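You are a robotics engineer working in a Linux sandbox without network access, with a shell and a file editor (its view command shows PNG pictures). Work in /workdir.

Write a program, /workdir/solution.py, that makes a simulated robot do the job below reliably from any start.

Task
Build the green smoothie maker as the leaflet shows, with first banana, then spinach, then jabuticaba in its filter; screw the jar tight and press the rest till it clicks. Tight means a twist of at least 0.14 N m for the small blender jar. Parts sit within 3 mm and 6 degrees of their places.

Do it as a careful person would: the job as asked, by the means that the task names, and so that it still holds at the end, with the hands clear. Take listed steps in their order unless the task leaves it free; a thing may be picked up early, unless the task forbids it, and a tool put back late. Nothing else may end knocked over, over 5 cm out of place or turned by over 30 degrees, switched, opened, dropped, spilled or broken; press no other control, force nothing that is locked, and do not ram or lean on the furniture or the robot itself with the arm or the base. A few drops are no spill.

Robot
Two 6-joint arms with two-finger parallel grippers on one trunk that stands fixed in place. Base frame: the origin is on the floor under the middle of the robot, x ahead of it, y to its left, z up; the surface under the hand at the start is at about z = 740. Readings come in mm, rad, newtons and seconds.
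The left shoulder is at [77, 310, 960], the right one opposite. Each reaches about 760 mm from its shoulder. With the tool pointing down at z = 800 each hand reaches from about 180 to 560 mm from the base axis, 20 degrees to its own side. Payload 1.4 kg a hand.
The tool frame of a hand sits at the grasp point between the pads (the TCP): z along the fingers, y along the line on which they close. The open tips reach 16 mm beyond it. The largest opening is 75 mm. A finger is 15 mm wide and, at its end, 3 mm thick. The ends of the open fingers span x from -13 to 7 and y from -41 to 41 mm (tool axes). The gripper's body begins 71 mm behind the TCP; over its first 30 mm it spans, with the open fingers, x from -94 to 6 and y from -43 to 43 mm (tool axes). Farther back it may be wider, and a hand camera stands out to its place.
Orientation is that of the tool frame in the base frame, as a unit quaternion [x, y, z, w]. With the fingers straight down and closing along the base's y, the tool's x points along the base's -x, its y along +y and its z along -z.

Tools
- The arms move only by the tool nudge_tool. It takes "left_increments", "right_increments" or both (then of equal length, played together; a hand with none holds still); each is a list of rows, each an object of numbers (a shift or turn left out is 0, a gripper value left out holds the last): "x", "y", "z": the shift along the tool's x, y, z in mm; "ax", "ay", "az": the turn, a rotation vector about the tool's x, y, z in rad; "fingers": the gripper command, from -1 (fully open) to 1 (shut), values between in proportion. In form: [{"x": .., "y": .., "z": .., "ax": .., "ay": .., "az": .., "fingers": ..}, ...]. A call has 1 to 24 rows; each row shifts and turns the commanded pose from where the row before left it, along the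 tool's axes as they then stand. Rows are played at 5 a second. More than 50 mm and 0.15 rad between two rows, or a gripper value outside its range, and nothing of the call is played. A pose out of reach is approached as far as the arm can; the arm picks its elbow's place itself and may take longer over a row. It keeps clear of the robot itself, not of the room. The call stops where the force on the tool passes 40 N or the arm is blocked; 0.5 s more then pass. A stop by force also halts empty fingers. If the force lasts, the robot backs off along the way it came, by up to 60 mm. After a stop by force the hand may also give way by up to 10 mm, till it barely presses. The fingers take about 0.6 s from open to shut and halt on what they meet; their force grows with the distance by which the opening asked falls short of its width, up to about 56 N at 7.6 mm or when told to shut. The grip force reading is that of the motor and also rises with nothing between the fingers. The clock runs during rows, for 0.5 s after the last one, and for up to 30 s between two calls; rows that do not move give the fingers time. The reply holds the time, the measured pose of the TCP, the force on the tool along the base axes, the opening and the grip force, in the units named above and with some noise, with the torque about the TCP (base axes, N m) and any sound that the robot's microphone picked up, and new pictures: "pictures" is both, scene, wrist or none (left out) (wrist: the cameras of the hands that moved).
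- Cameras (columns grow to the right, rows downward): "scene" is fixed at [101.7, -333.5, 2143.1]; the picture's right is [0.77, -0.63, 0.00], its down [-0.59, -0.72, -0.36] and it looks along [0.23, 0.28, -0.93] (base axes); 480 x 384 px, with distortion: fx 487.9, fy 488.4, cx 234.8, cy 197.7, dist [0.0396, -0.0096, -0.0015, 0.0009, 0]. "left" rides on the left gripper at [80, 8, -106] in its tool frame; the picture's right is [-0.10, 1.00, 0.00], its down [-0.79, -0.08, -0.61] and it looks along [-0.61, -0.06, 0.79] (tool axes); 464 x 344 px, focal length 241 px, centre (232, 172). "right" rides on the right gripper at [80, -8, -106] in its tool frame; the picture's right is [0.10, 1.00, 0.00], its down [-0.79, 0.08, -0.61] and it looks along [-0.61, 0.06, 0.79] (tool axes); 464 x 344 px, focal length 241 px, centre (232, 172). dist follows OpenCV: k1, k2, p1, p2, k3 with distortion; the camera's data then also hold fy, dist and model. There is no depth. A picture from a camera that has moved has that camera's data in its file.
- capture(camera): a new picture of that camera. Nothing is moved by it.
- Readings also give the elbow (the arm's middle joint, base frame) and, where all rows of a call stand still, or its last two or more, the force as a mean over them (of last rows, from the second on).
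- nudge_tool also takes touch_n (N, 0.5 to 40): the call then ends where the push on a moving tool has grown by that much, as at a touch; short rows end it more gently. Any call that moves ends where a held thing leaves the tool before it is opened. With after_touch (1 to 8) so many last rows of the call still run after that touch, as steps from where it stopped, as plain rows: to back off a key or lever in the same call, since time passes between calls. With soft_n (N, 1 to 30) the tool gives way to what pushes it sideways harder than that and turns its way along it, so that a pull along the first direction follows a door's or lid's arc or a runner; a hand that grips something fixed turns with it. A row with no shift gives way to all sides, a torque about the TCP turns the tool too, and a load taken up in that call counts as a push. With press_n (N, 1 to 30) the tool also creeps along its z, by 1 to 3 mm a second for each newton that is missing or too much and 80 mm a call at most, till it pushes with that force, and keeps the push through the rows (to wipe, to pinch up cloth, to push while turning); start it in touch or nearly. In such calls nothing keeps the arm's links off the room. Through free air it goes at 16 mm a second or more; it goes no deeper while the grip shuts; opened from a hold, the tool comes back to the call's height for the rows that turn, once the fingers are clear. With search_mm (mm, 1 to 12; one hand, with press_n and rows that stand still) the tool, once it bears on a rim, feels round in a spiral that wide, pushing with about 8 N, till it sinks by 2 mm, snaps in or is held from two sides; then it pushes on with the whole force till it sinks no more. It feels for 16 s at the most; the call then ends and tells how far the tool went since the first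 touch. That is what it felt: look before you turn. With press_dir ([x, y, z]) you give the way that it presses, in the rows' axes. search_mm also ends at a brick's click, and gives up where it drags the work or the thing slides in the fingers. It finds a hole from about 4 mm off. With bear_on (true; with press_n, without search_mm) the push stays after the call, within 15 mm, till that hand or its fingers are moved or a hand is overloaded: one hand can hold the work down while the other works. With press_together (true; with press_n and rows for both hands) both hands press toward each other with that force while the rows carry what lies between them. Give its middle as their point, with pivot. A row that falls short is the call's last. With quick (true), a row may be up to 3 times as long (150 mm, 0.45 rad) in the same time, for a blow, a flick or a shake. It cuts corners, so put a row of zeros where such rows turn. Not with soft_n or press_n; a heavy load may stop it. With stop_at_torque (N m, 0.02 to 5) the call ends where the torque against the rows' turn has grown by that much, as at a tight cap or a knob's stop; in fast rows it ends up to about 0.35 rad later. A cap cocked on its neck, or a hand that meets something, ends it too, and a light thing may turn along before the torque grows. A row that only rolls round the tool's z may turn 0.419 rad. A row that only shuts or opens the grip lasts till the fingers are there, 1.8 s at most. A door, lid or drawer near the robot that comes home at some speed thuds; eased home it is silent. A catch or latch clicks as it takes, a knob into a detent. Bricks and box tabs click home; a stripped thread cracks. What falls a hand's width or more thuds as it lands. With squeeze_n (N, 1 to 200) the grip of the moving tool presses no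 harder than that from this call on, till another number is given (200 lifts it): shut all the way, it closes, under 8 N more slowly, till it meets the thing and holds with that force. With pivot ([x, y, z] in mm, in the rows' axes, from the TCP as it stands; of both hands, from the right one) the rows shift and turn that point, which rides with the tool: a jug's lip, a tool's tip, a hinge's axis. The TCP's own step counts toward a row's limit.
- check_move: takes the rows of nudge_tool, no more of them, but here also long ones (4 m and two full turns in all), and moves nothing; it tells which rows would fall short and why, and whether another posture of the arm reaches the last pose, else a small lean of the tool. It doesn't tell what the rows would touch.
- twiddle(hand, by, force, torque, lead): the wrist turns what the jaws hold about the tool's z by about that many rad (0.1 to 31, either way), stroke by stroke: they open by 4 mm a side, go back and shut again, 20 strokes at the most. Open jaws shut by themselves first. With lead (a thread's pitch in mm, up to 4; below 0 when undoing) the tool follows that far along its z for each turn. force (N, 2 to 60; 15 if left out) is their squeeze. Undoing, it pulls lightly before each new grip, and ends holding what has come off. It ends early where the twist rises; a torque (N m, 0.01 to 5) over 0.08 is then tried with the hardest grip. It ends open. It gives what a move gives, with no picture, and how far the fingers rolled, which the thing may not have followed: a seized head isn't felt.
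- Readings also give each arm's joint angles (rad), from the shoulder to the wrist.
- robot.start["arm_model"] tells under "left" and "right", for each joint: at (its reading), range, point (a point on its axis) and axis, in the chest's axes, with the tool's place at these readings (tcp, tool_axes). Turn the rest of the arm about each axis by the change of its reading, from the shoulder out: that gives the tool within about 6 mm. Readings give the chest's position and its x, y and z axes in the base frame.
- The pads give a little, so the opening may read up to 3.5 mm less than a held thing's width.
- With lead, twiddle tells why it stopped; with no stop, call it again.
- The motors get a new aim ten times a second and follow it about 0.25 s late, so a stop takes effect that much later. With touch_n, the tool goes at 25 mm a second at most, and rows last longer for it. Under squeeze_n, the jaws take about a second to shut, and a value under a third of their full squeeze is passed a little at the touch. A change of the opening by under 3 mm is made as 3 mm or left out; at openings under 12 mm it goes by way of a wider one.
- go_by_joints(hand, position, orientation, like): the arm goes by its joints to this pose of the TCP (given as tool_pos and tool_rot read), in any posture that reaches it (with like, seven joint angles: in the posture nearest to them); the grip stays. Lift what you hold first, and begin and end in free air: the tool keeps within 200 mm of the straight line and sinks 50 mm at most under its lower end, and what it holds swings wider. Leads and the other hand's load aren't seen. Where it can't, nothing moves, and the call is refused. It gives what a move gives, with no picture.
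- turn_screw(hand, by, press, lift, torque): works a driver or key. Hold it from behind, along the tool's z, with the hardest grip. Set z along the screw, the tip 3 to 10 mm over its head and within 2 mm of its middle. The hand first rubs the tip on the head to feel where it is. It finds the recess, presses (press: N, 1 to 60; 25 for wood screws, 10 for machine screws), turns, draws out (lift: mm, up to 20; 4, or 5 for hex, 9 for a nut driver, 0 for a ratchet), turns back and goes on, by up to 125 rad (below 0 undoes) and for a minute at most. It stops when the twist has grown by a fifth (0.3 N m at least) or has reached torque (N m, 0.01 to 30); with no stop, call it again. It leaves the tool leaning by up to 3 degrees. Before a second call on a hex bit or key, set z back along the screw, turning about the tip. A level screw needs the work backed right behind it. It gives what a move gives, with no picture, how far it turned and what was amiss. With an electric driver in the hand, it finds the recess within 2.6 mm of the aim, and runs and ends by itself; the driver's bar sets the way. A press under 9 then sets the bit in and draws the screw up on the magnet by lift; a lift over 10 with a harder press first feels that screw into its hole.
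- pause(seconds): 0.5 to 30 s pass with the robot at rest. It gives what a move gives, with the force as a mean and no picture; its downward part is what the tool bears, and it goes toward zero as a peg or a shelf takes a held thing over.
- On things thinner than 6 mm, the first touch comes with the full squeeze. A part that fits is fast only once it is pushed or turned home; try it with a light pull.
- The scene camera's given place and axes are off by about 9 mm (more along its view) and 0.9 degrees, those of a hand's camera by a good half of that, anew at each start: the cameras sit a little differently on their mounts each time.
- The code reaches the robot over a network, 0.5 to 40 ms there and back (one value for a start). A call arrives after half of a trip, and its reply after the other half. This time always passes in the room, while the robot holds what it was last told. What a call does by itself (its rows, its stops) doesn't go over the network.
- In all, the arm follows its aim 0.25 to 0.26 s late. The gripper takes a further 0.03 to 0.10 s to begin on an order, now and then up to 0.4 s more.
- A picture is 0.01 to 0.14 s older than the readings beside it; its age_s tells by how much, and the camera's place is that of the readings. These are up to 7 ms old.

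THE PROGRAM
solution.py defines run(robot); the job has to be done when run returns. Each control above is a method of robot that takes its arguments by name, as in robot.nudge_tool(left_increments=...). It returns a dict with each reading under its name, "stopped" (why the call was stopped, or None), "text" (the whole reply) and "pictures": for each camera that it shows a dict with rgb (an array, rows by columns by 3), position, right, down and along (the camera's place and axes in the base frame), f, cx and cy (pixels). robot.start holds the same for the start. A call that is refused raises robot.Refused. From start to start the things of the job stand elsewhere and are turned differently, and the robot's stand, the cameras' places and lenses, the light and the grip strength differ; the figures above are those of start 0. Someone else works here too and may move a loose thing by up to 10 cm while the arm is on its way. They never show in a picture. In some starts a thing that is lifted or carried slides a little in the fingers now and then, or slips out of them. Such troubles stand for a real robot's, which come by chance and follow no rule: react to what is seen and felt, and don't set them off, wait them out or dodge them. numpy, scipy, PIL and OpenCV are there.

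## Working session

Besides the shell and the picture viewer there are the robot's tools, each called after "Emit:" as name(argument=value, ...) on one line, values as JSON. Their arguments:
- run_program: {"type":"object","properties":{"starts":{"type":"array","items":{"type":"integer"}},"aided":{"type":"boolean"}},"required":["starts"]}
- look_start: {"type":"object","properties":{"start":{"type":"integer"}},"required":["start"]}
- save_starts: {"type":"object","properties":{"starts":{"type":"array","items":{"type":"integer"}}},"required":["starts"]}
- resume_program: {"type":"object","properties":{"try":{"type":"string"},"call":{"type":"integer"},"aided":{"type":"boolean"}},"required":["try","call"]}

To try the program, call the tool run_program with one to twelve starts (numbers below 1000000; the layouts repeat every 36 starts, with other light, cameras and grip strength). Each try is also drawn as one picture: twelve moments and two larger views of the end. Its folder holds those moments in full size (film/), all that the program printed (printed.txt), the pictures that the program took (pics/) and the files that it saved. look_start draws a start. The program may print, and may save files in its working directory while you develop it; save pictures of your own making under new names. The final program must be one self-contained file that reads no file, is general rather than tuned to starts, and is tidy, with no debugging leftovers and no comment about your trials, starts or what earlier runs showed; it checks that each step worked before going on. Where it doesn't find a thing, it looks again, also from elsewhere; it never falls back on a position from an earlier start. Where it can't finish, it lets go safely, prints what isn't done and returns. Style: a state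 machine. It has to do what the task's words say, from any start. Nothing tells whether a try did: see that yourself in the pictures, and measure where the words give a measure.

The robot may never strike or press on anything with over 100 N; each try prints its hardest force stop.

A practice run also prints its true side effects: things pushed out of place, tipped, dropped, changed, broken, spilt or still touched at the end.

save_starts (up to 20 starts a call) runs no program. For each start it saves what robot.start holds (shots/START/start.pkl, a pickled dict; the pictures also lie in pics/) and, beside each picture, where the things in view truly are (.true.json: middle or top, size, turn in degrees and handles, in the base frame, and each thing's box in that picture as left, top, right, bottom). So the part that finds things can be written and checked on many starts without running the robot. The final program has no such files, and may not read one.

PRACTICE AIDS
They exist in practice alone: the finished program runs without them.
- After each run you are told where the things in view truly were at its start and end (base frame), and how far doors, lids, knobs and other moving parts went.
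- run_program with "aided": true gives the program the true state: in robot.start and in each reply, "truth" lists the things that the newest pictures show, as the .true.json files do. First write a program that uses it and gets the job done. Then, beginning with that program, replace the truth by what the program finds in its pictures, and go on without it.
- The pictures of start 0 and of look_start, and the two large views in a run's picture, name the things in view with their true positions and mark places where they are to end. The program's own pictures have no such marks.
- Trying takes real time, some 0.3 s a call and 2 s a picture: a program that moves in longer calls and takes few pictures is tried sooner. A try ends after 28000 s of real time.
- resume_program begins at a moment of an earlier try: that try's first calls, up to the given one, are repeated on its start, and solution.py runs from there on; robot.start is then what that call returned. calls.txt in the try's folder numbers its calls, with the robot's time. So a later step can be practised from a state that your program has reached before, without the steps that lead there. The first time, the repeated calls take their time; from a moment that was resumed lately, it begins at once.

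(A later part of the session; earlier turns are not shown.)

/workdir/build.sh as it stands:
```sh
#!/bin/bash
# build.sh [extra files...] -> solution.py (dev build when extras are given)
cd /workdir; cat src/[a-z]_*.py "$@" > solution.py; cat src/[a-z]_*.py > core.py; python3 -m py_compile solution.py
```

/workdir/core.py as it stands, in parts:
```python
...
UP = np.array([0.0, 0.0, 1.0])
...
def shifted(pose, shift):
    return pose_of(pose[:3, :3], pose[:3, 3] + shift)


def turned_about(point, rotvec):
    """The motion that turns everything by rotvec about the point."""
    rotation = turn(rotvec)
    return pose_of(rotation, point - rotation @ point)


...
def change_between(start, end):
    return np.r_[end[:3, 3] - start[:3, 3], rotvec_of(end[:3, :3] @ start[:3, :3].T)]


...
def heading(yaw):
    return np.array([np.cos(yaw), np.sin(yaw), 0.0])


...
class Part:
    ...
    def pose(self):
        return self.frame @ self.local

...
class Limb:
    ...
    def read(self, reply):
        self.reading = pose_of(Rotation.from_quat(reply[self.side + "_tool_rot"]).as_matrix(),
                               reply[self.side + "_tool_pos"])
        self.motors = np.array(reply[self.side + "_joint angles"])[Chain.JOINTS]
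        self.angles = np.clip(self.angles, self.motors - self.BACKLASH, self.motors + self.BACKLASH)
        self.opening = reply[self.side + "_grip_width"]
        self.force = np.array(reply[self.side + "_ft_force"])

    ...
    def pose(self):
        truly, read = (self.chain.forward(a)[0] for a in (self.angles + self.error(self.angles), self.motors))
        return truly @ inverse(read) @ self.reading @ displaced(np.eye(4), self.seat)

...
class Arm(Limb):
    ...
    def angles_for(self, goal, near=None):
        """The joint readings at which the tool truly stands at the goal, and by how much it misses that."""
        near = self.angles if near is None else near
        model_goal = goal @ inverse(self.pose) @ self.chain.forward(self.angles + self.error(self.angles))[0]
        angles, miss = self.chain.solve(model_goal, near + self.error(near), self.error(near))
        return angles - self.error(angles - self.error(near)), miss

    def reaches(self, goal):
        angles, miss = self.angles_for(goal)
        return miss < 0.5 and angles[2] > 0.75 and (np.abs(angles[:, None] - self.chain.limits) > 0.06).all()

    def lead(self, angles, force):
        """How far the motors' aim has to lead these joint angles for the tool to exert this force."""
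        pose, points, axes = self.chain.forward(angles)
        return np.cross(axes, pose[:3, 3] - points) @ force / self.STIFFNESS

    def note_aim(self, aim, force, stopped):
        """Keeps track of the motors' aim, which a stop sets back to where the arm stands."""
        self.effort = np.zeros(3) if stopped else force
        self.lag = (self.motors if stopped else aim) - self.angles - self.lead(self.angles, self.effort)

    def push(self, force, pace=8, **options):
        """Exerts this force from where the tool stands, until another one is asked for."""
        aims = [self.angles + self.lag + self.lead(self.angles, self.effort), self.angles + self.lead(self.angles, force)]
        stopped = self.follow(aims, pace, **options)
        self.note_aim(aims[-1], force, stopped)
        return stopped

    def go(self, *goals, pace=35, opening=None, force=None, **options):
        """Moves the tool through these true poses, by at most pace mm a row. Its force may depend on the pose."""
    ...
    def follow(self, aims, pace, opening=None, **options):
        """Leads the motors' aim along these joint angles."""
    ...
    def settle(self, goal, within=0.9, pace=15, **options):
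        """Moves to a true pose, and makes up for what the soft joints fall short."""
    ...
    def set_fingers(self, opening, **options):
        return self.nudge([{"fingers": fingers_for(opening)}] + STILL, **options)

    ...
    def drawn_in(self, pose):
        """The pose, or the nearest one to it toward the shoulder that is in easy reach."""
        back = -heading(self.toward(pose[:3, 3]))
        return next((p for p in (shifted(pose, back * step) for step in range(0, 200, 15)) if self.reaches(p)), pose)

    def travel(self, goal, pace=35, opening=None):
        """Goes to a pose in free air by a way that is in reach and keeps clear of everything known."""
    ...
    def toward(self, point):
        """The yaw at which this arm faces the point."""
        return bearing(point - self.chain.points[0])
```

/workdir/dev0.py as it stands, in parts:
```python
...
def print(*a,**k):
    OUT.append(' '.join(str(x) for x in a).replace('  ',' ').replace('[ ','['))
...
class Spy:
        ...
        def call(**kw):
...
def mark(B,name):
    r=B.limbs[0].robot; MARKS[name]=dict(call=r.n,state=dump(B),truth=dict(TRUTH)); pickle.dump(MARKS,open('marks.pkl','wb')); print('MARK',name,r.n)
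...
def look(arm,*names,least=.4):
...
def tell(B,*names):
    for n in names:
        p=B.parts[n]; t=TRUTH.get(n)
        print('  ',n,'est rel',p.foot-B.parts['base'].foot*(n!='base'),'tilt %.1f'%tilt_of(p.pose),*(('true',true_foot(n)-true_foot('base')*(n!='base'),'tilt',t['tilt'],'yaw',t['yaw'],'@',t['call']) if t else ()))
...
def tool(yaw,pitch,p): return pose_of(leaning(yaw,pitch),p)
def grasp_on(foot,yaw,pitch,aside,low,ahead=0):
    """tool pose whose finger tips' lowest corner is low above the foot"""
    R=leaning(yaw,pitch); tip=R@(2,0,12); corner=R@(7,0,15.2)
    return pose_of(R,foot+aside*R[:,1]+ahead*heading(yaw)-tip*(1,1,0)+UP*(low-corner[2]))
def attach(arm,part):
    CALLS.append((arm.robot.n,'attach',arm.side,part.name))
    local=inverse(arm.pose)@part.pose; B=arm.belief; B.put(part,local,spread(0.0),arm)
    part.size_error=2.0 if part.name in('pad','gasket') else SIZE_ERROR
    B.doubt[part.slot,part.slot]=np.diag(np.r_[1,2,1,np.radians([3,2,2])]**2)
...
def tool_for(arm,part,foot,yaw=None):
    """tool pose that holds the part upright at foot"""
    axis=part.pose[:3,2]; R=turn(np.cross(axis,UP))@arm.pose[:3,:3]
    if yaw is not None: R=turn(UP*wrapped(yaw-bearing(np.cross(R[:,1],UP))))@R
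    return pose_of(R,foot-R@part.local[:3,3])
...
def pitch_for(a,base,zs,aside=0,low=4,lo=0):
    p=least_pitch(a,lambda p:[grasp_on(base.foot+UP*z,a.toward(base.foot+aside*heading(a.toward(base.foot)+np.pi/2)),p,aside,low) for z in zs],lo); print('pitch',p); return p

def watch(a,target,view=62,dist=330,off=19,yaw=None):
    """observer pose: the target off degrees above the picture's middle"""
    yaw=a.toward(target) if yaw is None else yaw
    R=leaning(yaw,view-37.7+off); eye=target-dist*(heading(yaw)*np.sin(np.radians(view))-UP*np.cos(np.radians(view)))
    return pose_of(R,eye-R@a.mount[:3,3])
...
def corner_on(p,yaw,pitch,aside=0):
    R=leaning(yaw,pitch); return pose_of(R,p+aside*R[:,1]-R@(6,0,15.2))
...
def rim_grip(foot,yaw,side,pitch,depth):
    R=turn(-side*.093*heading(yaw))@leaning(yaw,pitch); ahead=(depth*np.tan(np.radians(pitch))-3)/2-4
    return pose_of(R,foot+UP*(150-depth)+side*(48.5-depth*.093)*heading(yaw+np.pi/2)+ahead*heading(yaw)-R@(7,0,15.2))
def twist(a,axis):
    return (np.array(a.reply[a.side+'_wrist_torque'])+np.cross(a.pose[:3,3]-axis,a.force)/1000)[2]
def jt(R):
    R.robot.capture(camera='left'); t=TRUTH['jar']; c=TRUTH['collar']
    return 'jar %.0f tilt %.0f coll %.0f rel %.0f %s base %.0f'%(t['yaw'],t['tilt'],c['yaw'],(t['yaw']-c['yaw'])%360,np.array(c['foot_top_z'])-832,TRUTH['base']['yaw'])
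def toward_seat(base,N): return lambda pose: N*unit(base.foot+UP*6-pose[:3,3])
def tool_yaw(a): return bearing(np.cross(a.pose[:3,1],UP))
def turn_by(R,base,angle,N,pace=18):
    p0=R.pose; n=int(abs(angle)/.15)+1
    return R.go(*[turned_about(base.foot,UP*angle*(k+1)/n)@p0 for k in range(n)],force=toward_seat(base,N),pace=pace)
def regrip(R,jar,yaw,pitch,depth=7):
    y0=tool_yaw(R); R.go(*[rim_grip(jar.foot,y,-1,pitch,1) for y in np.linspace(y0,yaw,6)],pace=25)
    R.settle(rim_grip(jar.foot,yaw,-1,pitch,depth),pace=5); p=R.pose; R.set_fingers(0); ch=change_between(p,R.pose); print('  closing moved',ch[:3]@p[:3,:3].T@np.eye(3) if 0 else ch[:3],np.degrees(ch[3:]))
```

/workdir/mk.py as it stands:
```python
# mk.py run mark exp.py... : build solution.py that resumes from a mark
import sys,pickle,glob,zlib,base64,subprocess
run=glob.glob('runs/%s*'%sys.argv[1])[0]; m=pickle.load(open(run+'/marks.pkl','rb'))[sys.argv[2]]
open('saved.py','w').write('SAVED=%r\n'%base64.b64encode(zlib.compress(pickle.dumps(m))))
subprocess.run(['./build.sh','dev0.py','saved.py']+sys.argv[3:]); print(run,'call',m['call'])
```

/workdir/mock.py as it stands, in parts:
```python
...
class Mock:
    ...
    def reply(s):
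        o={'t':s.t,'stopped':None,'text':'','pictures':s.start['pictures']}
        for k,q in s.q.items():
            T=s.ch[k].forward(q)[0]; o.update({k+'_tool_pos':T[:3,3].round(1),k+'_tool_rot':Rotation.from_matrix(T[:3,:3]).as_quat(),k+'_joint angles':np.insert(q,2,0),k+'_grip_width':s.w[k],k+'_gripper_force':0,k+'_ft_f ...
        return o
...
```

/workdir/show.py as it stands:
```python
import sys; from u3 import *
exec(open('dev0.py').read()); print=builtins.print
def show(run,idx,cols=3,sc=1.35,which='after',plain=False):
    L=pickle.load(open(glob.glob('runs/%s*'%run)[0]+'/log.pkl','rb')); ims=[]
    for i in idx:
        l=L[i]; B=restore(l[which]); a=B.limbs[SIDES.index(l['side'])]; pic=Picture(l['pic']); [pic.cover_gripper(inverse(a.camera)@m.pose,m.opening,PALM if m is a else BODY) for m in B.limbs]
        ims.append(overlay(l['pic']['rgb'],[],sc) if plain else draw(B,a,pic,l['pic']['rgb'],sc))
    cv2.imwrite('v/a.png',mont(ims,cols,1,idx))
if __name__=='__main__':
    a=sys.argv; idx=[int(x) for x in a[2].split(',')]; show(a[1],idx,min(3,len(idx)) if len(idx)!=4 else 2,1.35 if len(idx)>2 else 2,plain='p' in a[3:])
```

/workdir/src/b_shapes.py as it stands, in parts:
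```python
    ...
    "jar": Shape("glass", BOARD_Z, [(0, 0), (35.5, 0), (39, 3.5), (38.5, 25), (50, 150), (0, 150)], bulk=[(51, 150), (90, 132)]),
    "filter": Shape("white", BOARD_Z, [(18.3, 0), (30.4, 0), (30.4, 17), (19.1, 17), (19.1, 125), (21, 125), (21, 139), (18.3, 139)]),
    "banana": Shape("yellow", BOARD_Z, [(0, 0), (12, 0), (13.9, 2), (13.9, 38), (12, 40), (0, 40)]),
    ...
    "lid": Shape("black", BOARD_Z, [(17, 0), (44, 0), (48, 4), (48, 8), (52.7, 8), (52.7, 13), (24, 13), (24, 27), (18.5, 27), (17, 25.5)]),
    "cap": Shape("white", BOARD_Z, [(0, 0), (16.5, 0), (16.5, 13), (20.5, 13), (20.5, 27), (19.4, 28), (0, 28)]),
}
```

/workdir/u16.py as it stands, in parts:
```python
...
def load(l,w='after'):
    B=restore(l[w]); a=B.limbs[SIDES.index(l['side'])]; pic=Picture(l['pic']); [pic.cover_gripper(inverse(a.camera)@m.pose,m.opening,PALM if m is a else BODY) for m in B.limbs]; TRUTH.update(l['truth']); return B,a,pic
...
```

Emit:
resume_program(try="025_start1", call=247, aided=true)

```text
start 1: the program ran to its end; ended at 500 s after 81 calls; force stops 0; side effects: none; picture: runs/031_start1/film.png
truly, at the start (base frame, mm): green motor base middle [545.0, 54.0, 793.0], turned -78.0 degrees; jar pad middle [462.0, 385.0, 758.0], turned -91.0 degrees; impeller plate middle [353.0, 362.0, 759.0], turned -91.0 degrees; gasket middle [459.0, 250.0, 757.0], turned -91.0 degrees; filter tube middle [456.0, -384.0, 817.0], turned -93.0 degrees; banana chunk middle [341.0, -208.0, 768.0], turned -93.0 degrees; frozen spinach ball middle [336.0, -293.0, 764.0], turned -93.0 degrees; frozen jabuticaba middle [331.0, -378.0, 763.0], turned -93.0 degrees; drive clutch middle [344.0, 227.0, 756.0], turned -91.0 degrees; jar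 collar middle [570.0, 384.0, 769.0], turned -91.0 degrees; small blender jar middle [543.0, -263.0, 823.0], turned -93.0 degrees; black jar lid middle [567.0, 249.0, 761.0], turned -91.0 degrees; filler cap middle [551.0, -390.0, 762.0], turned -93.0 degrees; beige fruit board middle [441.0, -298.0, 746.0], turned -93.0 degrees; grey draining board middle [460.0, 315.0, 747.0], turned -91.0 degrees
truly, at the end (base frame, mm): green motor base middle [545.0, 54.0, 793.0], turned -78.0 degrees; impeller plate middle [547.0, 55.0, 867.0], turned -112.0 degrees; gasket middle [548.0, 55.0, 862.0], turned -82.0 degrees; filter tube middle [456.0, -384.0, 817.0], turned -93.0 degrees; banana chunk middle [341.0, -208.0, 768.0], turned -93.0 degrees; frozen spinach ball middle [336.0, -293.0, 764.0], turned -93.0 degrees; frozen jabuticaba middle [331.0, -378.0, 763.0], turned -93.0 degrees; jar collar middle [548.0, 54.0, 861.0], turned -117.0 degrees; small blender jar middle [565.0, 64.0, 940.0], turned 30.0 degrees; black jar lid middle [567.0, 249.0, 761.0], turned -91.0 degrees; filler cap middle [551.0, -390.0, 762.0], turned -93.0 degrees; grey draining board middle [460.0, 315.0, 747.0], turned -91.0 degrees; blender leaflet middle [798.0, 250.0, 873.0], turned -96.0 degrees; beige fruit board middle [441.0, -298.0, 746.0], turned -93.0 degrees
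```

```bash
cd /workdir && cat runs/031*/log.txt | cut -c1-200 | tail -n +5
```

```text
jar -53 tilt 0 coll -129 rel 76 [6. 48.] base -78
look0 #258 r jar 0.44 [-1.7 8.4 -2.8]
look1 #259 l base 0.53 [-5.7 -2.1 -0.5] coll 0.79 [-1.  0.2 -0.3] jar 0.40 [2.2 -2.3 0. ]
  jar est rel [-0.1 0.2 35.6] tilt 0.1 true [-0.3 -0.7 35. ] tilt 0 yaw -53.0 @ 259
 closing moved [1.1 -0.5 3.4] [0.2 -0.4 0. ]
shut jar -49 tilt 1 coll -126 rel 77 [7. 51.] base -78
0 tw 0.01 [-1.5 -2.4 5.7]
open jar -109 tilt 0 coll -127 rel 18 [8. 50.] base -78
 closing moved [-0.9 -0.3 2.4] [-0.1 -0.  0.5]
shut jar -102 tilt 2 coll -122 rel 20 [6. 53.] base -78
1 tw 0.04 [-1.9 -2.  5.8]
open jar -163 tilt 0 coll -124 rel 321 [8. 50.] base -78
 closing moved [0.4 -0.3 0.7] [-0.1 -0.1 -0.2]
shut jar -157 tilt 1 coll -119 rel 322 [7. 52.] base -78
2 tw 0.03 [-1.3 -2.6 4.5]
open jar 143 tilt 0 coll -120 rel 263 [8. 50.] base -78
 closing moved [1.8 -1.7 0. ] [-0.7 -0.6 -0.3]
shut jar 146 tilt 1 coll -117 rel 263 [7. 51.] base -78
3 tw 0.06 [-0.7 -2.  6.2]
open jar 86 tilt 0 coll -119 rel 205 [8. 50.] base -78
 closing moved [1.7 -0.7 -0.8] [-0.2 -0.5 -0.2]
shut jar 90 tilt 1 coll -115 rel 205 [7. 51.] base -78
4 tw 0.02 [-1.1 -2.8 5.9]
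open jar 30 tilt 0 coll -117 rel 147 [8. 50.] base -78
MARK run down 328
real s 230 cpu 2
```

```bash
cd /workdir && sed -i 's|ahead=(depth\*np.tan(np.radians(pitch))-3)/2-4|ahead=min(5.5,.55*depth)|' dev0.py && cat > x3.py <<'EOF'
def experiment(B,L,R,P):
    base=P['base']; jar=P['jar']; refs=('base','collar'); jar.local[2,3]=33; P['collar'].local[2,3]=8
    yb=R.toward(base.foot); pitch=58; hi,lo=yb+.25,yb-.8
    R.go(shifted(R.pose,UP*15),pace=10); y0=tool_yaw(R); R.go(*[shifted(rim_grip(jar.foot,y,-1,pitch,0),UP*12) for y in np.linspace(y0,hi,6)],pace=25)
    psi=L.toward(base.foot)-.2; h=lambda back,up: corner_on(base.foot+UP*(48+up)-heading(psi)*(25+back),psi,68)
    L.go(h(90,40)); look(L,*refs); L.go(h(25,12),pace=15); look(L,*refs); L.settle(h(0,6),pace=6); look(L,*refs); L.go(h(0,0),pace=3); print(jt(R))
    for n in (8,14,18,22):
        st=L.push(-UP*n); print('push',n,L.force,change_between(L.pose,h(0,0))[:3],jt(R))
        if st or L.reply.get('heard'): break
    if st: L.go(h(0,0),pace=3)
    L.push(-UP*11); mark(B,'held'); jar.local[2,3]=32
    regrip(R,jar,hi,pitch,7); print('shut',jt(R),L.force); R.push(toward_seat(base,7)(R.pose))
    turn_by(R,base,-.7,7); print('tw %.2f'%twist(R,base.foot),jt(R)); R.push(0*UP); R.set_fingers(24)
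    regrip(R,jar,hi,pitch,7); print('shut',jt(R),L.force); R.push(toward_seat(base,7)(R.pose)); mark(B,'last grip')
    p0=R.pose; a=R.angles; cmd=a+R.lag+R.lead(a,R.effort)
    for j in range(1,13):
        goal=turned_about(base.foot,-UP*.087*j)@p0; a=R.angles_for(goal,a)[0]
        new=a+R.lead(a,toward_seat(base,7)(goal)); st=R.follow([cmd,new],8); cmd=new; ch=change_between(R.pose,goal)
        print(j,'miss',ch[:3],'%.1f'%np.degrees(ch[5]),'tw %.2f'%twist(R,base.foot),'L %.2f'%twist(L,base.foot),jt(R))
        if st or R.reply.get('heard'): break
    R.note_aim(cmd,toward_seat(base,7)(goal),st); R.push(0*UP); R.set_fingers(24); L.push(0*UP); L.go(h(10,10),h(80,30),pace=10); print(jt(R))
EOF
python3 mk.py 031 'run down' x3.py && python3 mock.py 1 | tail -3
```

```text
runs/031_start1 call 328
jar 30 tilt 0 coll -117 rel 147 [8. 50.] base -78
real s 1 cpu 1
sim t 117 calls 55 pics 24
```

Emit:
resume_program(try="031_start1", call=328, aided=true)

```text
start 1: the program ran to its end; ended at 605 s after 71 calls; force stops 0; side effects: none; picture: runs/032_start1/film.png
truly, at the start (base frame, mm): green motor base middle [545.0, 54.0, 793.0], turned -78.0 degrees; jar pad middle [462.0, 385.0, 758.0], turned -91.0 degrees; impeller plate middle [353.0, 362.0, 759.0], turned -91.0 degrees; gasket middle [459.0, 250.0, 757.0], turned -91.0 degrees; filter tube middle [456.0, -384.0, 817.0], turned -93.0 degrees; banana chunk middle [341.0, -208.0, 768.0], turned -93.0 degrees; frozen spinach ball middle [336.0, -293.0, 764.0], turned -93.0 degrees; frozen jabuticaba middle [331.0, -378.0, 763.0], turned -93.0 degrees; drive clutch middle [344.0, 227.0, 756.0], turned -91.0 degrees; jar collar middle [570.0, 384.0, 769.0], turned -91.0 degrees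; small blender jar middle [543.0, -263.0, 823.0], turned -93.0 degrees; black jar lid middle [567.0, 249.0, 761.0], turned -91.0 degrees; filler cap middle [551.0, -390.0, 762.0], turned -93.0 degrees; beige fruit board middle [441.0, -298.0, 746.0], turned -93.0 degrees; grey draining board middle [460.0, 315.0, 747.0], turned -91.0 degrees
truly, at the end (base frame, mm): green motor base middle [545.0, 54.0, 793.0], turned -78.0 degrees; impeller plate middle [548.0, 55.0, 865.0], turned -138.0 degrees; gasket middle [548.0, 56.0, 860.0], turned -107.0 degrees; filter tube middle [456.0, -384.0, 817.0], turned -93.0 degrees; banana chunk middle [341.0, -208.0, 768.0], turned -93.0 degrees; frozen spinach ball middle [336.0, -293.0, 764.0], turned -93.0 degrees; jar collar middle [548.0, 54.0, 859.0], turned -143.0 degrees; small blender jar middle [555.0, 37.0, 937.0], turned -67.0 degrees; black jar lid middle [567.0, 249.0, 761.0], turned -91.0 degrees; filler cap middle [551.0, -390.0, 762.0], turned -93.0 degrees; grey draining board middle [460.0, 315.0, 747.0], turned -91.0 degrees; blender leaflet middle [798.0, 250.0, 873.0], turned -96.0 degrees; beige fruit board middle [441.0, -298.0, 746.0], turned -93.0 degrees
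```

```bash
cd /workdir && cat runs/032*/log.txt | cut -c1-200
```

```text
look0 #334 l base 0.71 [-1.1 0.7 3.3] coll 0.69 [-1.6 1.2 -0.1]
look1 #337 l base 0.74 [-1.5 2.4 -1.1] coll 0.86 [-0.6 0.1 -0.3]
look2 #339 l base 0.68 [-1.  1.3 -0.2] coll 0.87 [-0.8 0.3 -0.3]
jar 30 tilt 0 coll -117 rel 147 [8. 50.] base -78
push 8 [-0.7 0.3 6.8] [-1.3 -0.  1. ] jar 30 tilt 0 coll -117 rel 147 [7. 50.] base -78
  #344 t526 l {} f [-3.5 2.  2.3] tq [-0.06, -0.11, 0.02] w 75.0 gf 0.2 p [512.3 68.7 922.6] | stopped in row 11 (left hand): the arm was blocked (hand on something outside); the commanded pose is now
push 14 [-3.5 2.  2.3] [-4.2 2.2 -9.1] jar 30 tilt 2 coll -117 rel 147 [7. 52.] base -78
MARK held 347
 closing moved [0.4 -0.7 -1.1] [-0.2 -0.2 0.1]
shut jar 30 tilt 0 coll -117 rel 147 [7. 50.] base -78 [0. -0.2 11.1]
tw 0.04 jar -9 tilt 0 coll -117 rel 108 [6. 48.] base -78
 closing moved [0.8 -0.3 0.1] [-0. -0.2 -0.1]
shut jar -11 tilt 0 coll -117 rel 106 [6. 48.] base -78 [-0.2 0.6 11.1]
MARK last grip 369
1 miss [-0.9 0.2 -0.1] -1.0 tw 0.17 L -0.01 jar -15 tilt 0 coll -117 rel 102 [6. 48.] base -78
2 miss [-1.3 -0.6 -0.1] -1.3 tw 0.11 L -0.01 jar -20 tilt 0 coll -117 rel 97 [6. 48.] base -78
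3 miss [-0.8 -0.6 -0.2] -1.3 tw -0.01 L -0.06 jar -25 tilt 0 coll -117 rel 92 [6. 48.] base -78
4 miss [-0.6 -1.2 -0.4] -1.7 tw 0.21 L -0.04 jar -29 tilt 0 coll -117 rel 88 [6. 48.] base -78
5 miss [-0.6 -1.5 -0.4] -1.7 tw 0.25 L -0.05 jar -34 tilt 0 coll -118 rel 84 [6. 48.] base -78
6 miss [-0.2 -1.8 -0.8] -1.9 tw 0.37 L -0.02 jar -38 tilt 0 coll -118 rel 80 [6. 48.] base -78
7 miss [-0.9 -2.4 -0.6] -2.3 tw 0.47 L 0.01 jar -42 tilt 0 coll -118 rel 76 [6. 48.] base -78
8 miss [-2.1 -2.7 -0.7] -2.6 tw 0.72 L -0.08 jar -45 tilt 0 coll -121 rel 76 [6. 48.] base -78
9 miss [-3.5 -2.6 -1.1] -2.8 tw 0.69 L -0.05 jar -48 tilt 0 coll -124 rel 76 [6. 48.] base -78
10 miss [-6.4 -2.8 -1. ] -2.6 tw 0.72 L -0.04 jar -50 tilt 0 coll -125 rel 75 [6. 48.] base -78
11 miss [-1.5 -4. -0.8] -2.4 tw 0.58 L -0.02 jar -60 tilt 0 coll -136 rel 76 [6. 48.] base -78
12 miss [-0.9 -3.2 -0.8] -2.5 tw 0.63 L -0.03 jar -66 tilt 0 coll -142 rel 76 [6. 48.] base -78
jar -67 tilt 0 coll -143 rel 76 [6. 48.] base -78
real s 188 cpu 2
```

```bash
cd /workdir
grep -c heard runs/03[0-2]*/calls.txt; grep -h heard runs/02[0-9]*/log.txt | cut -c1-30,100-220; head -c 600 runs/032*/calls.txt; python3 show.py 032 0,1,2; python3 - <<'EOF'
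import cv2,numpy as np,glob
a=cv2.imread('/workdir/v/a.png'); fs=sorted(glob.glob('/workdir/runs/032*/film/*')); print(fs[:3],len(fs))
im=[cv2.resize(cv2.imread(fs[i]),(a.shape[1]//3,a.shape[0])) for i in (3,8,11)]
b=np.hstack(im); cv2.imwrite('/workdir/v/a.png',np.vstack([a[:,:b.shape[1]],b]))
EOF
```

```text
runs/030_start1/calls.txt:0
runs/031_start1/calls.txt:0
runs/032_start1/calls.txt:0
  #44 t62 l {} f [-1.3 -0.6 16ard: snap
  #118 t175 l {} f [0.  0. 20.: snap
  #246 t358 r {} f [-1.5 -0.5 eard: pop
1 2.7 s nudge_tool
2 3.4 s nudge_tool
3 3.4 s capture
4 5.8 s nudge_tool
5 6.5 s nudge_tool
6 6.5 s capture
7 6.6 s capture
8 6.9 s capture
9 10.0 s nudge_tool
10 10.7 s nudge_tool
11 10.8 s capture
12 14.2 s nudge_tool
13 14.9 s nudge_tool
14 14.9 s capture
15 18.9 s nudge_tool
16 19.6 s nudge_tool
17 19.7 s capture
18 21.7 s nudge_tool
19 22.4 s nudge_tool
20 22.4 s capture
21 24.9 s nudge_tool
22 26.6 s nudge_tool
23 28.1 s nudge_tool
24 28.1 s capture
25 30.6 s nudge_tool
26 33.0 s nudge_tool
27 33.7 s nudge_tool
28 33.7 s capture
29 38.6 s nudge_tool
30 39.3 s nudge_tool
31 39.3 s capture['/workdir/runs/032_start1/film/00_358s.png', '/workdir/runs/032_start1/film/01_377s.png', '/workdir/runs/032_start1/film/02_401s.png'] 12
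```

View /workdir/v/a.png

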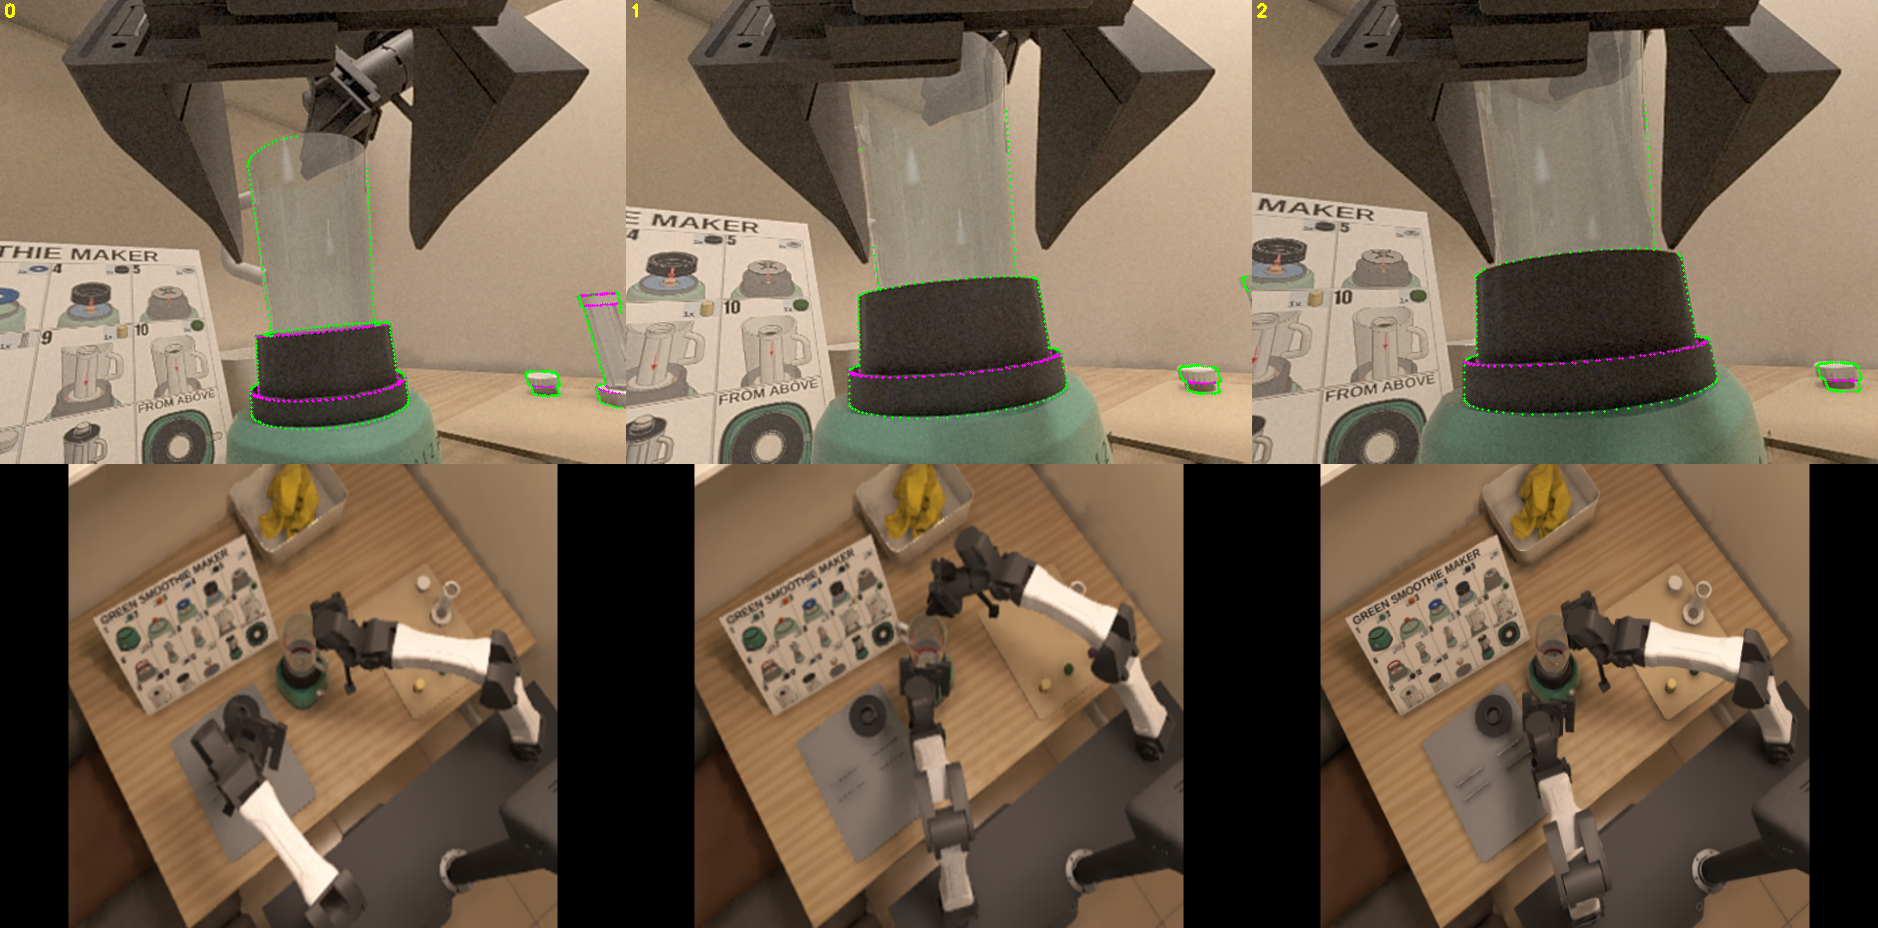

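```bash
cd /workdir && python3 -c "
import pickle,numpy as np
C=pickle.load(open('runs/032_start1/calls.pkl','rb'))
for c in C:
    if isinstance(c[3],dict) and ('heard' in c[3] or 'heard' in c[3].get('text','')): print(c[0],c[1],c[3].get('heard'))
print([ (c[0],c[1][0],c[3]['t']) for c in C if 345<c[0]<362])
print([c[3]['text'] for c in C if c[1]=='capture'][0][:300])
"; python3 crop.py 024 1,2,3 filter; cp v/a.png v/b.png; python3 crop.py 024 1,2,3 cap; python3 -c "
import cv2,numpy as np
cv2.imwrite('v/a.png',np.vstack([cv2.imread('v/b.png'),cv2.imread('v/a.png')]))"
```

```text
Traceback (most recent call last):
  File "<string>", line 6, in <module>
    print([ (c[0],c[1][0],c[3]['t']) for c in C if 345<c[0]<362])
                          ~~~~^^^^^
KeyError: 't'
```

View /workdir/v/a.png

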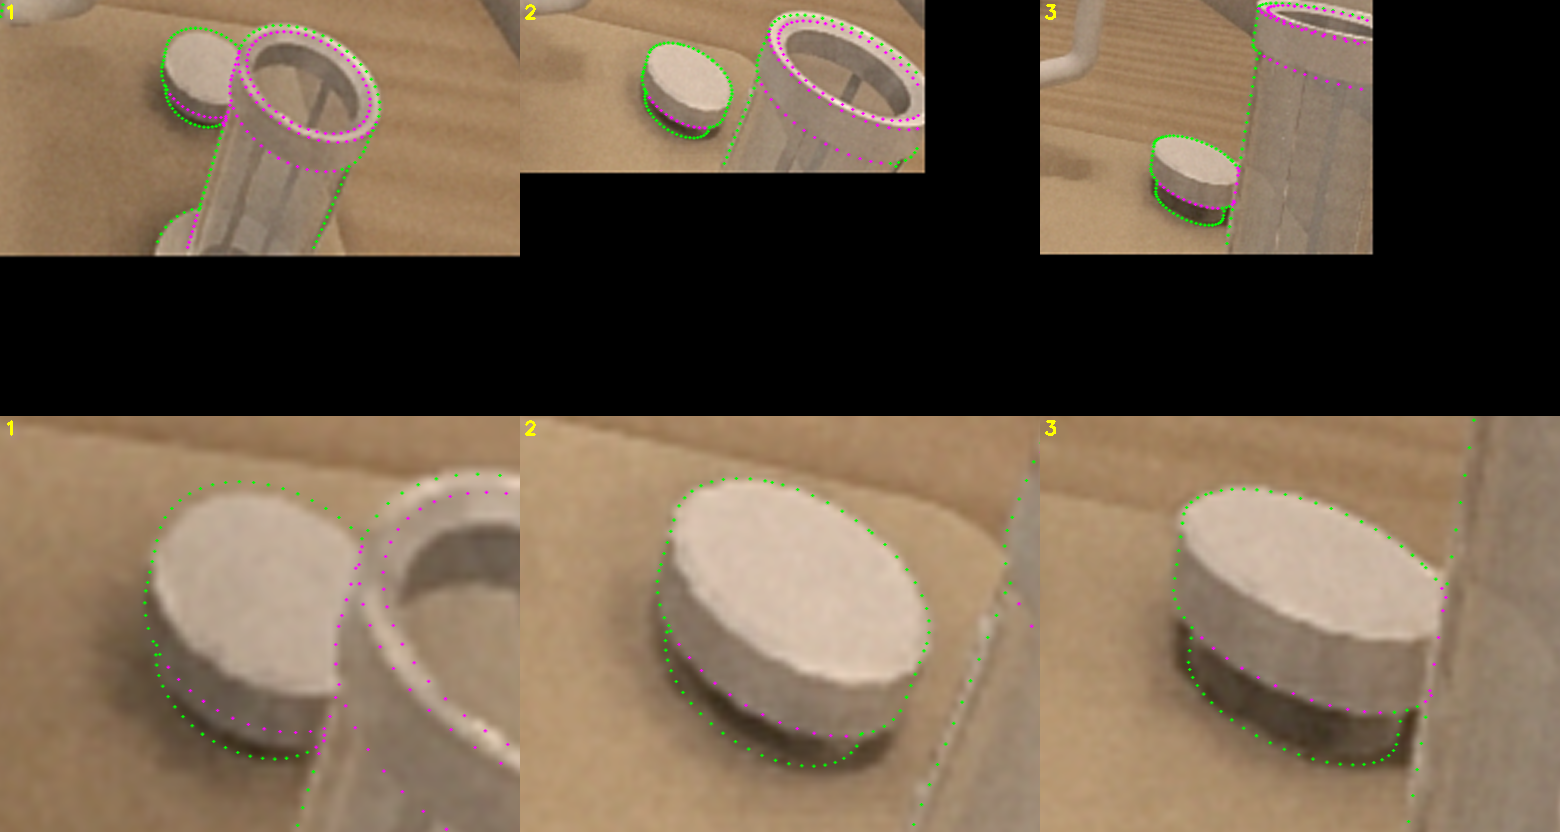

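```bash
cd /workdir && python3 - <<'EOF'
s=open('src/b_shapes.py').read()
s=s.replace('[(18.3, 0), (30.4, 0), (30.4, 17), (19.1, 17), (19.1, 125), (21, 125), (21, 139), (18.3, 139)]','[(16.4, 0), (30.4, 0), (30.4, 17), (19.1, 17), (19.1, 125), (20.6, 125), (20.6, 139), (16.4, 139)]')
s=s.replace('(20.5, 13), (20.5, 27), (19.4, 28), (0, 28)]','(20.2, 13), (20.2, 27.7), (0, 27.7)]')
open('src/b_shapes.py','w').write(s)
EOF
cat > x3.py <<'EOF'
def experiment(B,L,R,P):
    base=P['base']; jar=P['jar']; f=P['filter']; refs=('base','collar')
    for a in (L,R): a.effort=np.zeros(3); a.lag=np.zeros(6)
    jar.local[2,3]=30; P['collar'].local[2,3]=6
    R.go(shifted(R.pose,UP*35),pace=10)
    L.travel(watch(L,base.foot+UP*110,view=62,dist=340,yaw=-.8),opening=75); look(L,*refs,'jar')
    pitch=pitch_for(R,base,(26,195),low=129,lo=40)
    yaw=R.toward(f.foot); g=lambda: grasp_on(f.foot,yaw,pitch,0,129)
    R.travel(tool(yaw,25,f.foot+UP*230-heading(yaw)*110),opening=60); look(R,'filter','cap')
    R.travel(shifted(g(),UP*50-heading(yaw)*30)); look(R,'filter'); R.go(shifted(g(),UP*18),pace=10); look(R,'filter')
    R.settle(g(),pace=5); look(R,'filter'); R.set_fingers(0,squeeze_n=30); attach(R,f); look(R,'filter'); tell(B,'filter')
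    R.go(shifted(R.pose,UP*40),pace=10); look(R,'filter'); tell(B,'filter'); mark(B,'filter held')
    yb=R.toward(base.foot); at=lambda h: tool_for(R,f,base.foot+UP*h,yb)
    R.go(R.drawn_in(shifted(R.pose,UP*(at(200)[2,3]-R.pose[2,3]))),at(200),pace=25); look(L,*refs,'filter'); look(R,'filter'); tell(B,'filter')
    R.go(at(150),pace=8); look(L,*refs,'filter'); tell(B,'filter')
    R.go(at(60),pace=8); look(L,*refs,'filter'); look(R,'filter','jar'); tell(B,'filter')
    R.go(at(50),pace=3); look(L,*refs,'filter'); tell(B,'filter'); mark(B,'filter low')
    R.go(at(27),pace=3); R.push(-UP*2); look(L,*refs,'filter'); tell(B,'filter'); mark(B,'filter on')
EOF
python3 mk.py 032 'last grip' x3.py && python3 mock.py 1 | tail -8
```

```text
runs/032_start1 call 369
pitch 70
MARK filter held 393
MARK filter low 407
MARK filter on 410
real s 1 cpu 1
sim t 61 calls 27 pics 14
```

```bash
cd /workdir && cat >> dev0.py <<'EOF'
def reachable(a,pose,about):
    for t in range(0,40,1):
        p=turned_about(about,-np.radians(t)*pose[:3,1])@pose
        if a.reaches(p): return p
    return pose
EOF
sed -i 's/pitch_for(R,base,(26,195)/pitch_for(R,base,(26,70)/; s/at=lambda h: tool_for(R,f,base.foot+UP\*h,yb)/at=lambda h: reachable(R,tool_for(R,f,base.foot+UP*h,yb),base.foot+UP*h)/; s/at(200)\[2,3\]-R.pose\[2,3\]))),at(200)/at(205)[2,3]-R.pose[2,3]))),at(205)/; s/R.go(at(60),pace=8)/R.go(at(120),at(90),at(60),pace=8)/' x3.py; python3 mk.py 032 'last grip' x3.py && python3 mock.py 1 -v | grep -v look | tail -14
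```

```text
runs/032_start1 call 369
  #400 t45 r {} f [0 0 0] tq [0, 0, 0] w 0.0 gf 0 p [530.7  38.3 1130. ] | 
  filter est rel [1.  -2. 147.8] tilt 6.8 true [-92.9 -438.8 -84.5] tilt 0 yaw -93.0 @ 369
  #402 t48 r {} f [0 0 0] tq [0, 0, 0] w 0.0 gf 0 p [542.3  55.1 1040.2] | 
  #403 t49 r {} f [0 0 0] tq [0, 0, 0] w 0.0 gf 0 p [542.3  55.1 1040.2] | 
  filter est rel [-1.2 1.5 55.7] tilt 0.3 true [-92.9 -438.8 -84.5] tilt 0 yaw -93.0 @ 369
  #406 t52 r {} f [0 0 0] tq [0, 0, 0] w 0.0 gf 0 p [545.5  49.4 1036.5] | 
  filter est rel [1.8 -1.4 52.1] tilt 0.3 true [-92.9 -438.8 -84.5] tilt 0 yaw -93.0 @ 369
MARK filter low 407
  #408 t56 r {} f [0 0 0] tq [0, 0, 0] w 0.0 gf 0 p [541.8  55.1 1013.4] | 
  #409 t57 r {} f [0 0 0] tq [0, 0, 0] w 0.0 gf 0 p [537.5 50.6 996.3] | 
  filter est rel [-12.2 -5.9 12. ] tilt 2.7 true [-92.9 -438.8 -84.5] tilt 0 yaw -93.0 @ 369
MARK filter on 410
real s 1 cpu 2
sim t 57 calls 27 pics 14
```

```bash
cd /workdir && sed -i 's/R.go(at(27),pace=3); R.push(-UP\*2);/R.go(at(21),pace=3);/' x3.py; python3 mk.py 032 'last grip' x3.py
```

```text
runs/032_start1 call 369
```

Emit:
resume_program(try="032_start1", call=399, aided=true)

```text
start 1: the program ran to its end; ended at 667 s after 39 calls; force stops 0; side effects: bl filter is still touched; picture: runs/033_start1/film.png
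truly, at the start (base frame, mm): green motor base middle [545.0, 54.0, 793.0], turned -78.0 degrees; jar pad middle [462.0, 385.0, 758.0], turned -91.0 degrees; impeller plate middle [353.0, 362.0, 759.0], turned -91.0 degrees; gasket middle [459.0, 250.0, 757.0], turned -91.0 degrees; filter tube middle [456.0, -384.0, 817.0], turned -93.0 degrees; banana chunk middle [341.0, -208.0, 768.0], turned -93.0 degrees; frozen spinach ball middle [336.0, -293.0, 764.0], turned -93.0 degrees; frozen jabuticaba middle [331.0, -378.0, 763.0], turned -93.0 degrees; drive clutch middle [344.0, 227.0, 756.0], turned -91.0 degrees; jar collar middle [570.0, 384.0, 769.0], turned -91.0 degrees; small blender jar middle [543.0, -263.0, 823.0], turned -93.0 degrees; black jar lid middle [567.0, 249.0, 761.0], turned -91.0 degrees; filler cap middle [551.0, -390.0, 762.0], turned -93.0 degrees; beige fruit board middle [441.0, -298.0, 746.0], turned -93.0 degrees; grey draining board middle [460.0, 315.0, 747.0], turned -91.0 degrees
truly, at the end (base frame, mm): green motor base middle [545.0, 54.0, 793.0], turned -78.0 degrees; impeller plate middle [548.0, 55.0, 865.0], turned -138.0 degrees; gasket middle [548.0, 56.0, 860.0], turned -107.0 degrees; filter tube middle [551.0, 52.0, 935.0], turned -45.0 degrees; banana chunk middle [341.0, -208.0, 768.0], turned -93.0 degrees; frozen spinach ball middle [336.0, -293.0, 764.0], turned -93.0 degrees; frozen jabuticaba middle [331.0, -378.0, 763.0], turned -93.0 degrees; jar collar middle [548.0, 54.0, 859.0], turned -143.0 degrees; small blender jar middle [555.0, 37.0, 937.0], turned -67.0 degrees; black jar lid middle [567.0, 249.0, 761.0], turned -91.0 degrees; filler cap middle [551.0, -390.0, 762.0], turned -93.0 degrees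; blender leaflet middle [798.0, 250.0, 873.0], turned -96.0 degrees; grey draining board middle [460.0, 315.0, 747.0], turned -91.0 degrees; beige fruit board middle [441.0, -298.0, 746.0], turned -93.0 degrees
```

```bash
cd /workdir && cat runs/033*/log.txt | cut -c1-200
```

```text
look0 #374 l base 0.58 [1.5 -0.5 -0.6] coll 0.77 [-0. -0.3 -1.4] jar 0.45 [-0.5 -0.  0.2]
pitch 52
look1 #377 r filt 0.62 [-2.1 -1.7 3.2] cap 0.64 [-2.  0.5 1.5]
look2 #380 r filt 0.55 [-2.5 0.1 0.5]
look3 #383 r filt 0.31 [-0.8 -0.5 0.1]
look4 #388 r filt 0.27 [-0.3 0.1 -0.8]
  #389 t637 r {'squeeze_n': 30} f [0.4 0.2 -0.4] tq [0.0, -0.03, -0.03] w 40.5 gf 28.1 p [448.8 -384.6 891.9] | 
look5 #390 r filt 0.24 [2.6 0.1 -0.8]
  filter est rel [-92.3 -438.6 -84.7] tilt 0.2 true [-93.9 -439.8 -83.5] tilt 0 yaw -93.0 @ 390
look6 #393 r filt 0.28 [1.9 -0.6 -0.7]
  filter est rel [-95. -438.  -48.8] tilt 0.1 true [-95.9 -439.8 -48.5] tilt 1 yaw -93.0 @ 393
MARK filter held 393
look7 #397 l base 0.59 [1.4 -1.6 -1.6] coll 0.76 [-0.1 -0.6 -0.1] filt 0.39 [4.8 -9.7 -1.2]
look8 #398 r filt 0.39 [-2.3 2.9 0.3]
  filter est rel [-1.6 -0.9 205.9] tilt 13.8 true [-17.9 -13.8 203.5] tilt 13 yaw -45.0 @ 398
look9 #400 l base 0.61 [1.2 -1.3 -1.4] coll 0.76 [-0.2 -0.3 -0.1] filt 0.22 [0.1 -5.6 0.4]
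  filter est rel [-0.2 -1.5 154.4] tilt 8.3 true [-10.9 -10.8 154.5] tilt 8 yaw -45.0 @ 400
look10 #403 l base 0.60 [0.8 -0.9 -1. ] coll 0.69 [-0. -0.4 -0.3] filt 0.22 [2. -6.7 -2.1]
look11 #404 r filt 0.29 [-2.2 3.1 0.3] jar 0.34 [1.7 4.9 -1.9]
  filter est rel [-0.3 0.1 60.4] tilt 0.1 true [-2.9 -3.8 61.5] tilt 1 yaw -45.0 @ 404
look12 #406 l base 0.64 [0.8 -0.9 -1. ] coll 0.68 [-0.2 -0.1 -0.1] filt 0.19 [-1.2 -4.6 -0.1]
  filter est rel [-1.1 0.3 46.4] tilt 0.5 true [-2.9 -2.8 46.5] tilt 1 yaw -45.0 @ 406
MARK filter low 406
look13 #408 l base 0.67 [1.1 -1.1 -1.3] coll 0.73 [0. -0.3 -0.3] filt 0.18 [4.3 3.2 4.2]
  filter est rel [5.6 2.7 32.4] tilt 1.6 true [2.1 -2.8 33.5] tilt 1 yaw -45.0 @ 408
MARK filter on 408
real s 65 cpu 7
```

```bash
cd /workdir && python3 crop.py 033 2,7,9,10,11,13 filter
```

```text
(no output)
```

View /workdir/v/a.png

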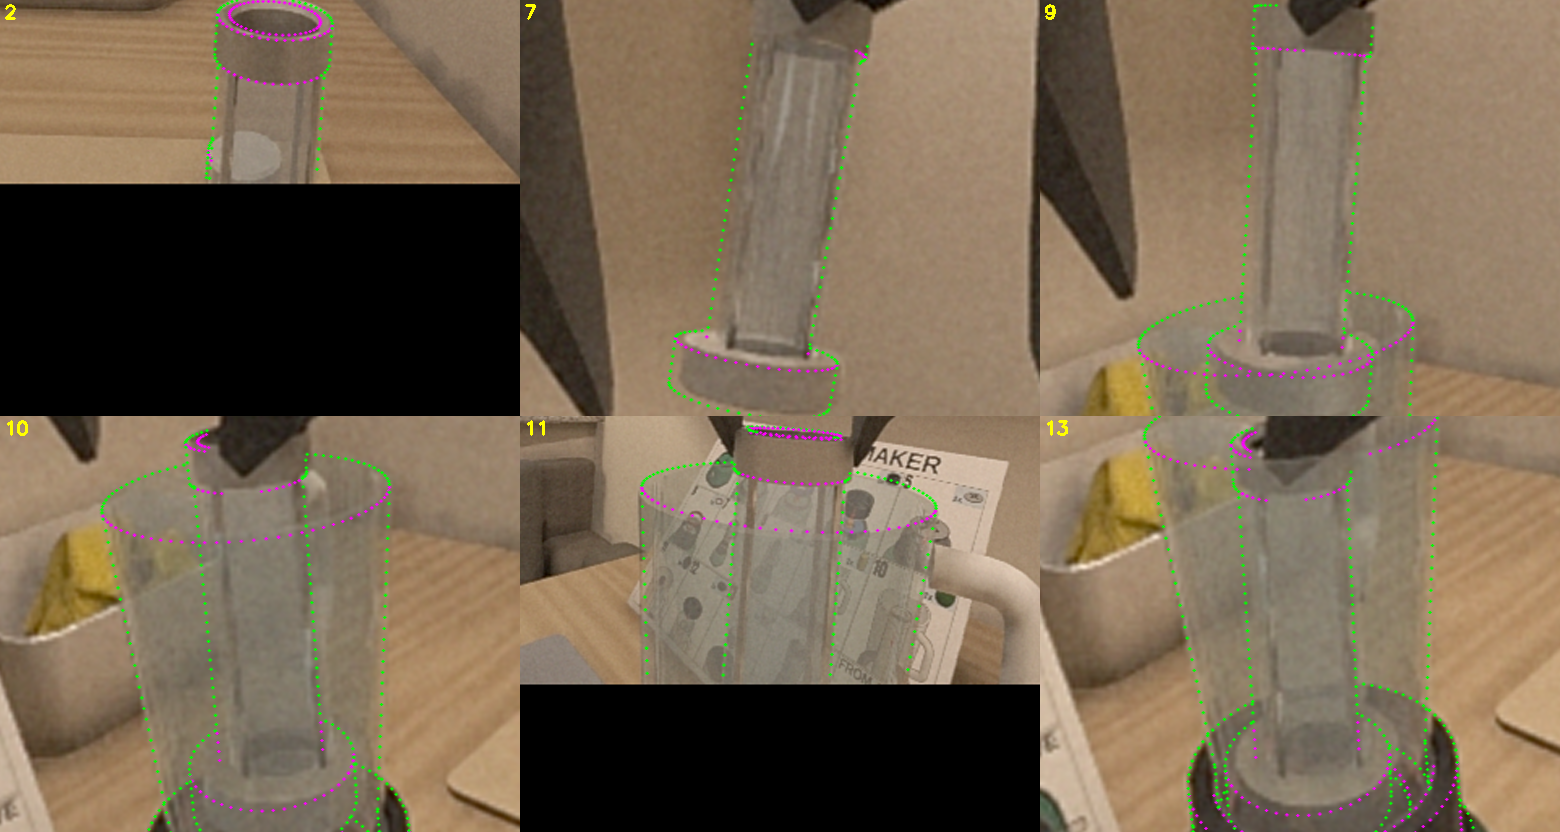

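```bash
cd /workdir && ls start0 start0/pics; python3 -c "
import json; d=json.load(open('shots/1/pics/000_scene.true.json')); print(d.keys()); print({k:v for k,v in d.items() if k!='things'}); print([ (t['name'],t['size']) for t in d['things']])"; python3 - <<'EOF'
import cv2,glob
im=cv2.imread('/workdir/runs/033_start1/film.png'); print(im.shape)
h,w=im.shape[:2]; cv2.imwrite('/workdir/v/a.png',im[int(h*.55):])
EOF
```

```text
start0:
pics

start0/pics:
000_left.json
000_left.png
000_right.json
000_right.png
000_scene.json
000_scene.png
dict_keys(['time_s', 'things'])
{'time_s': 0.0}
[('green motor base', [136.0, 144.0, 106.0]), ('jar pad', [100.0, 100.0, 6.0]), ('impeller plate', [80.0, 80.0, 22.0]), ('gasket', [80.0, 80.0, 4.0]), ('filter tube', [61.0, 61.0, 139.0]), ('banana chunk', [28.0, 28.0, 40.0]), ('frozen spinach ball', [29.0, 29.0, 29.0]), ('frozen jabuticaba', [27.0, 27.0, 27.0]), ('drive clutch', [26.0, 26.0, 17.0]), ('jar collar', [100.0, 100.0, 42.0]), ('small blender jar', [140.0, 102.0, 150.0]), ('black jar lid', [106.0, 106.0, 27.0]), ('filler cap', [42.0, 42.0, 28.0]), ('beige fruit board', [280.0, 340.0, 12.0]), ('grey draining board', [280.0, 340.0, 15.0])]
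(1000, 1280, 3)
```

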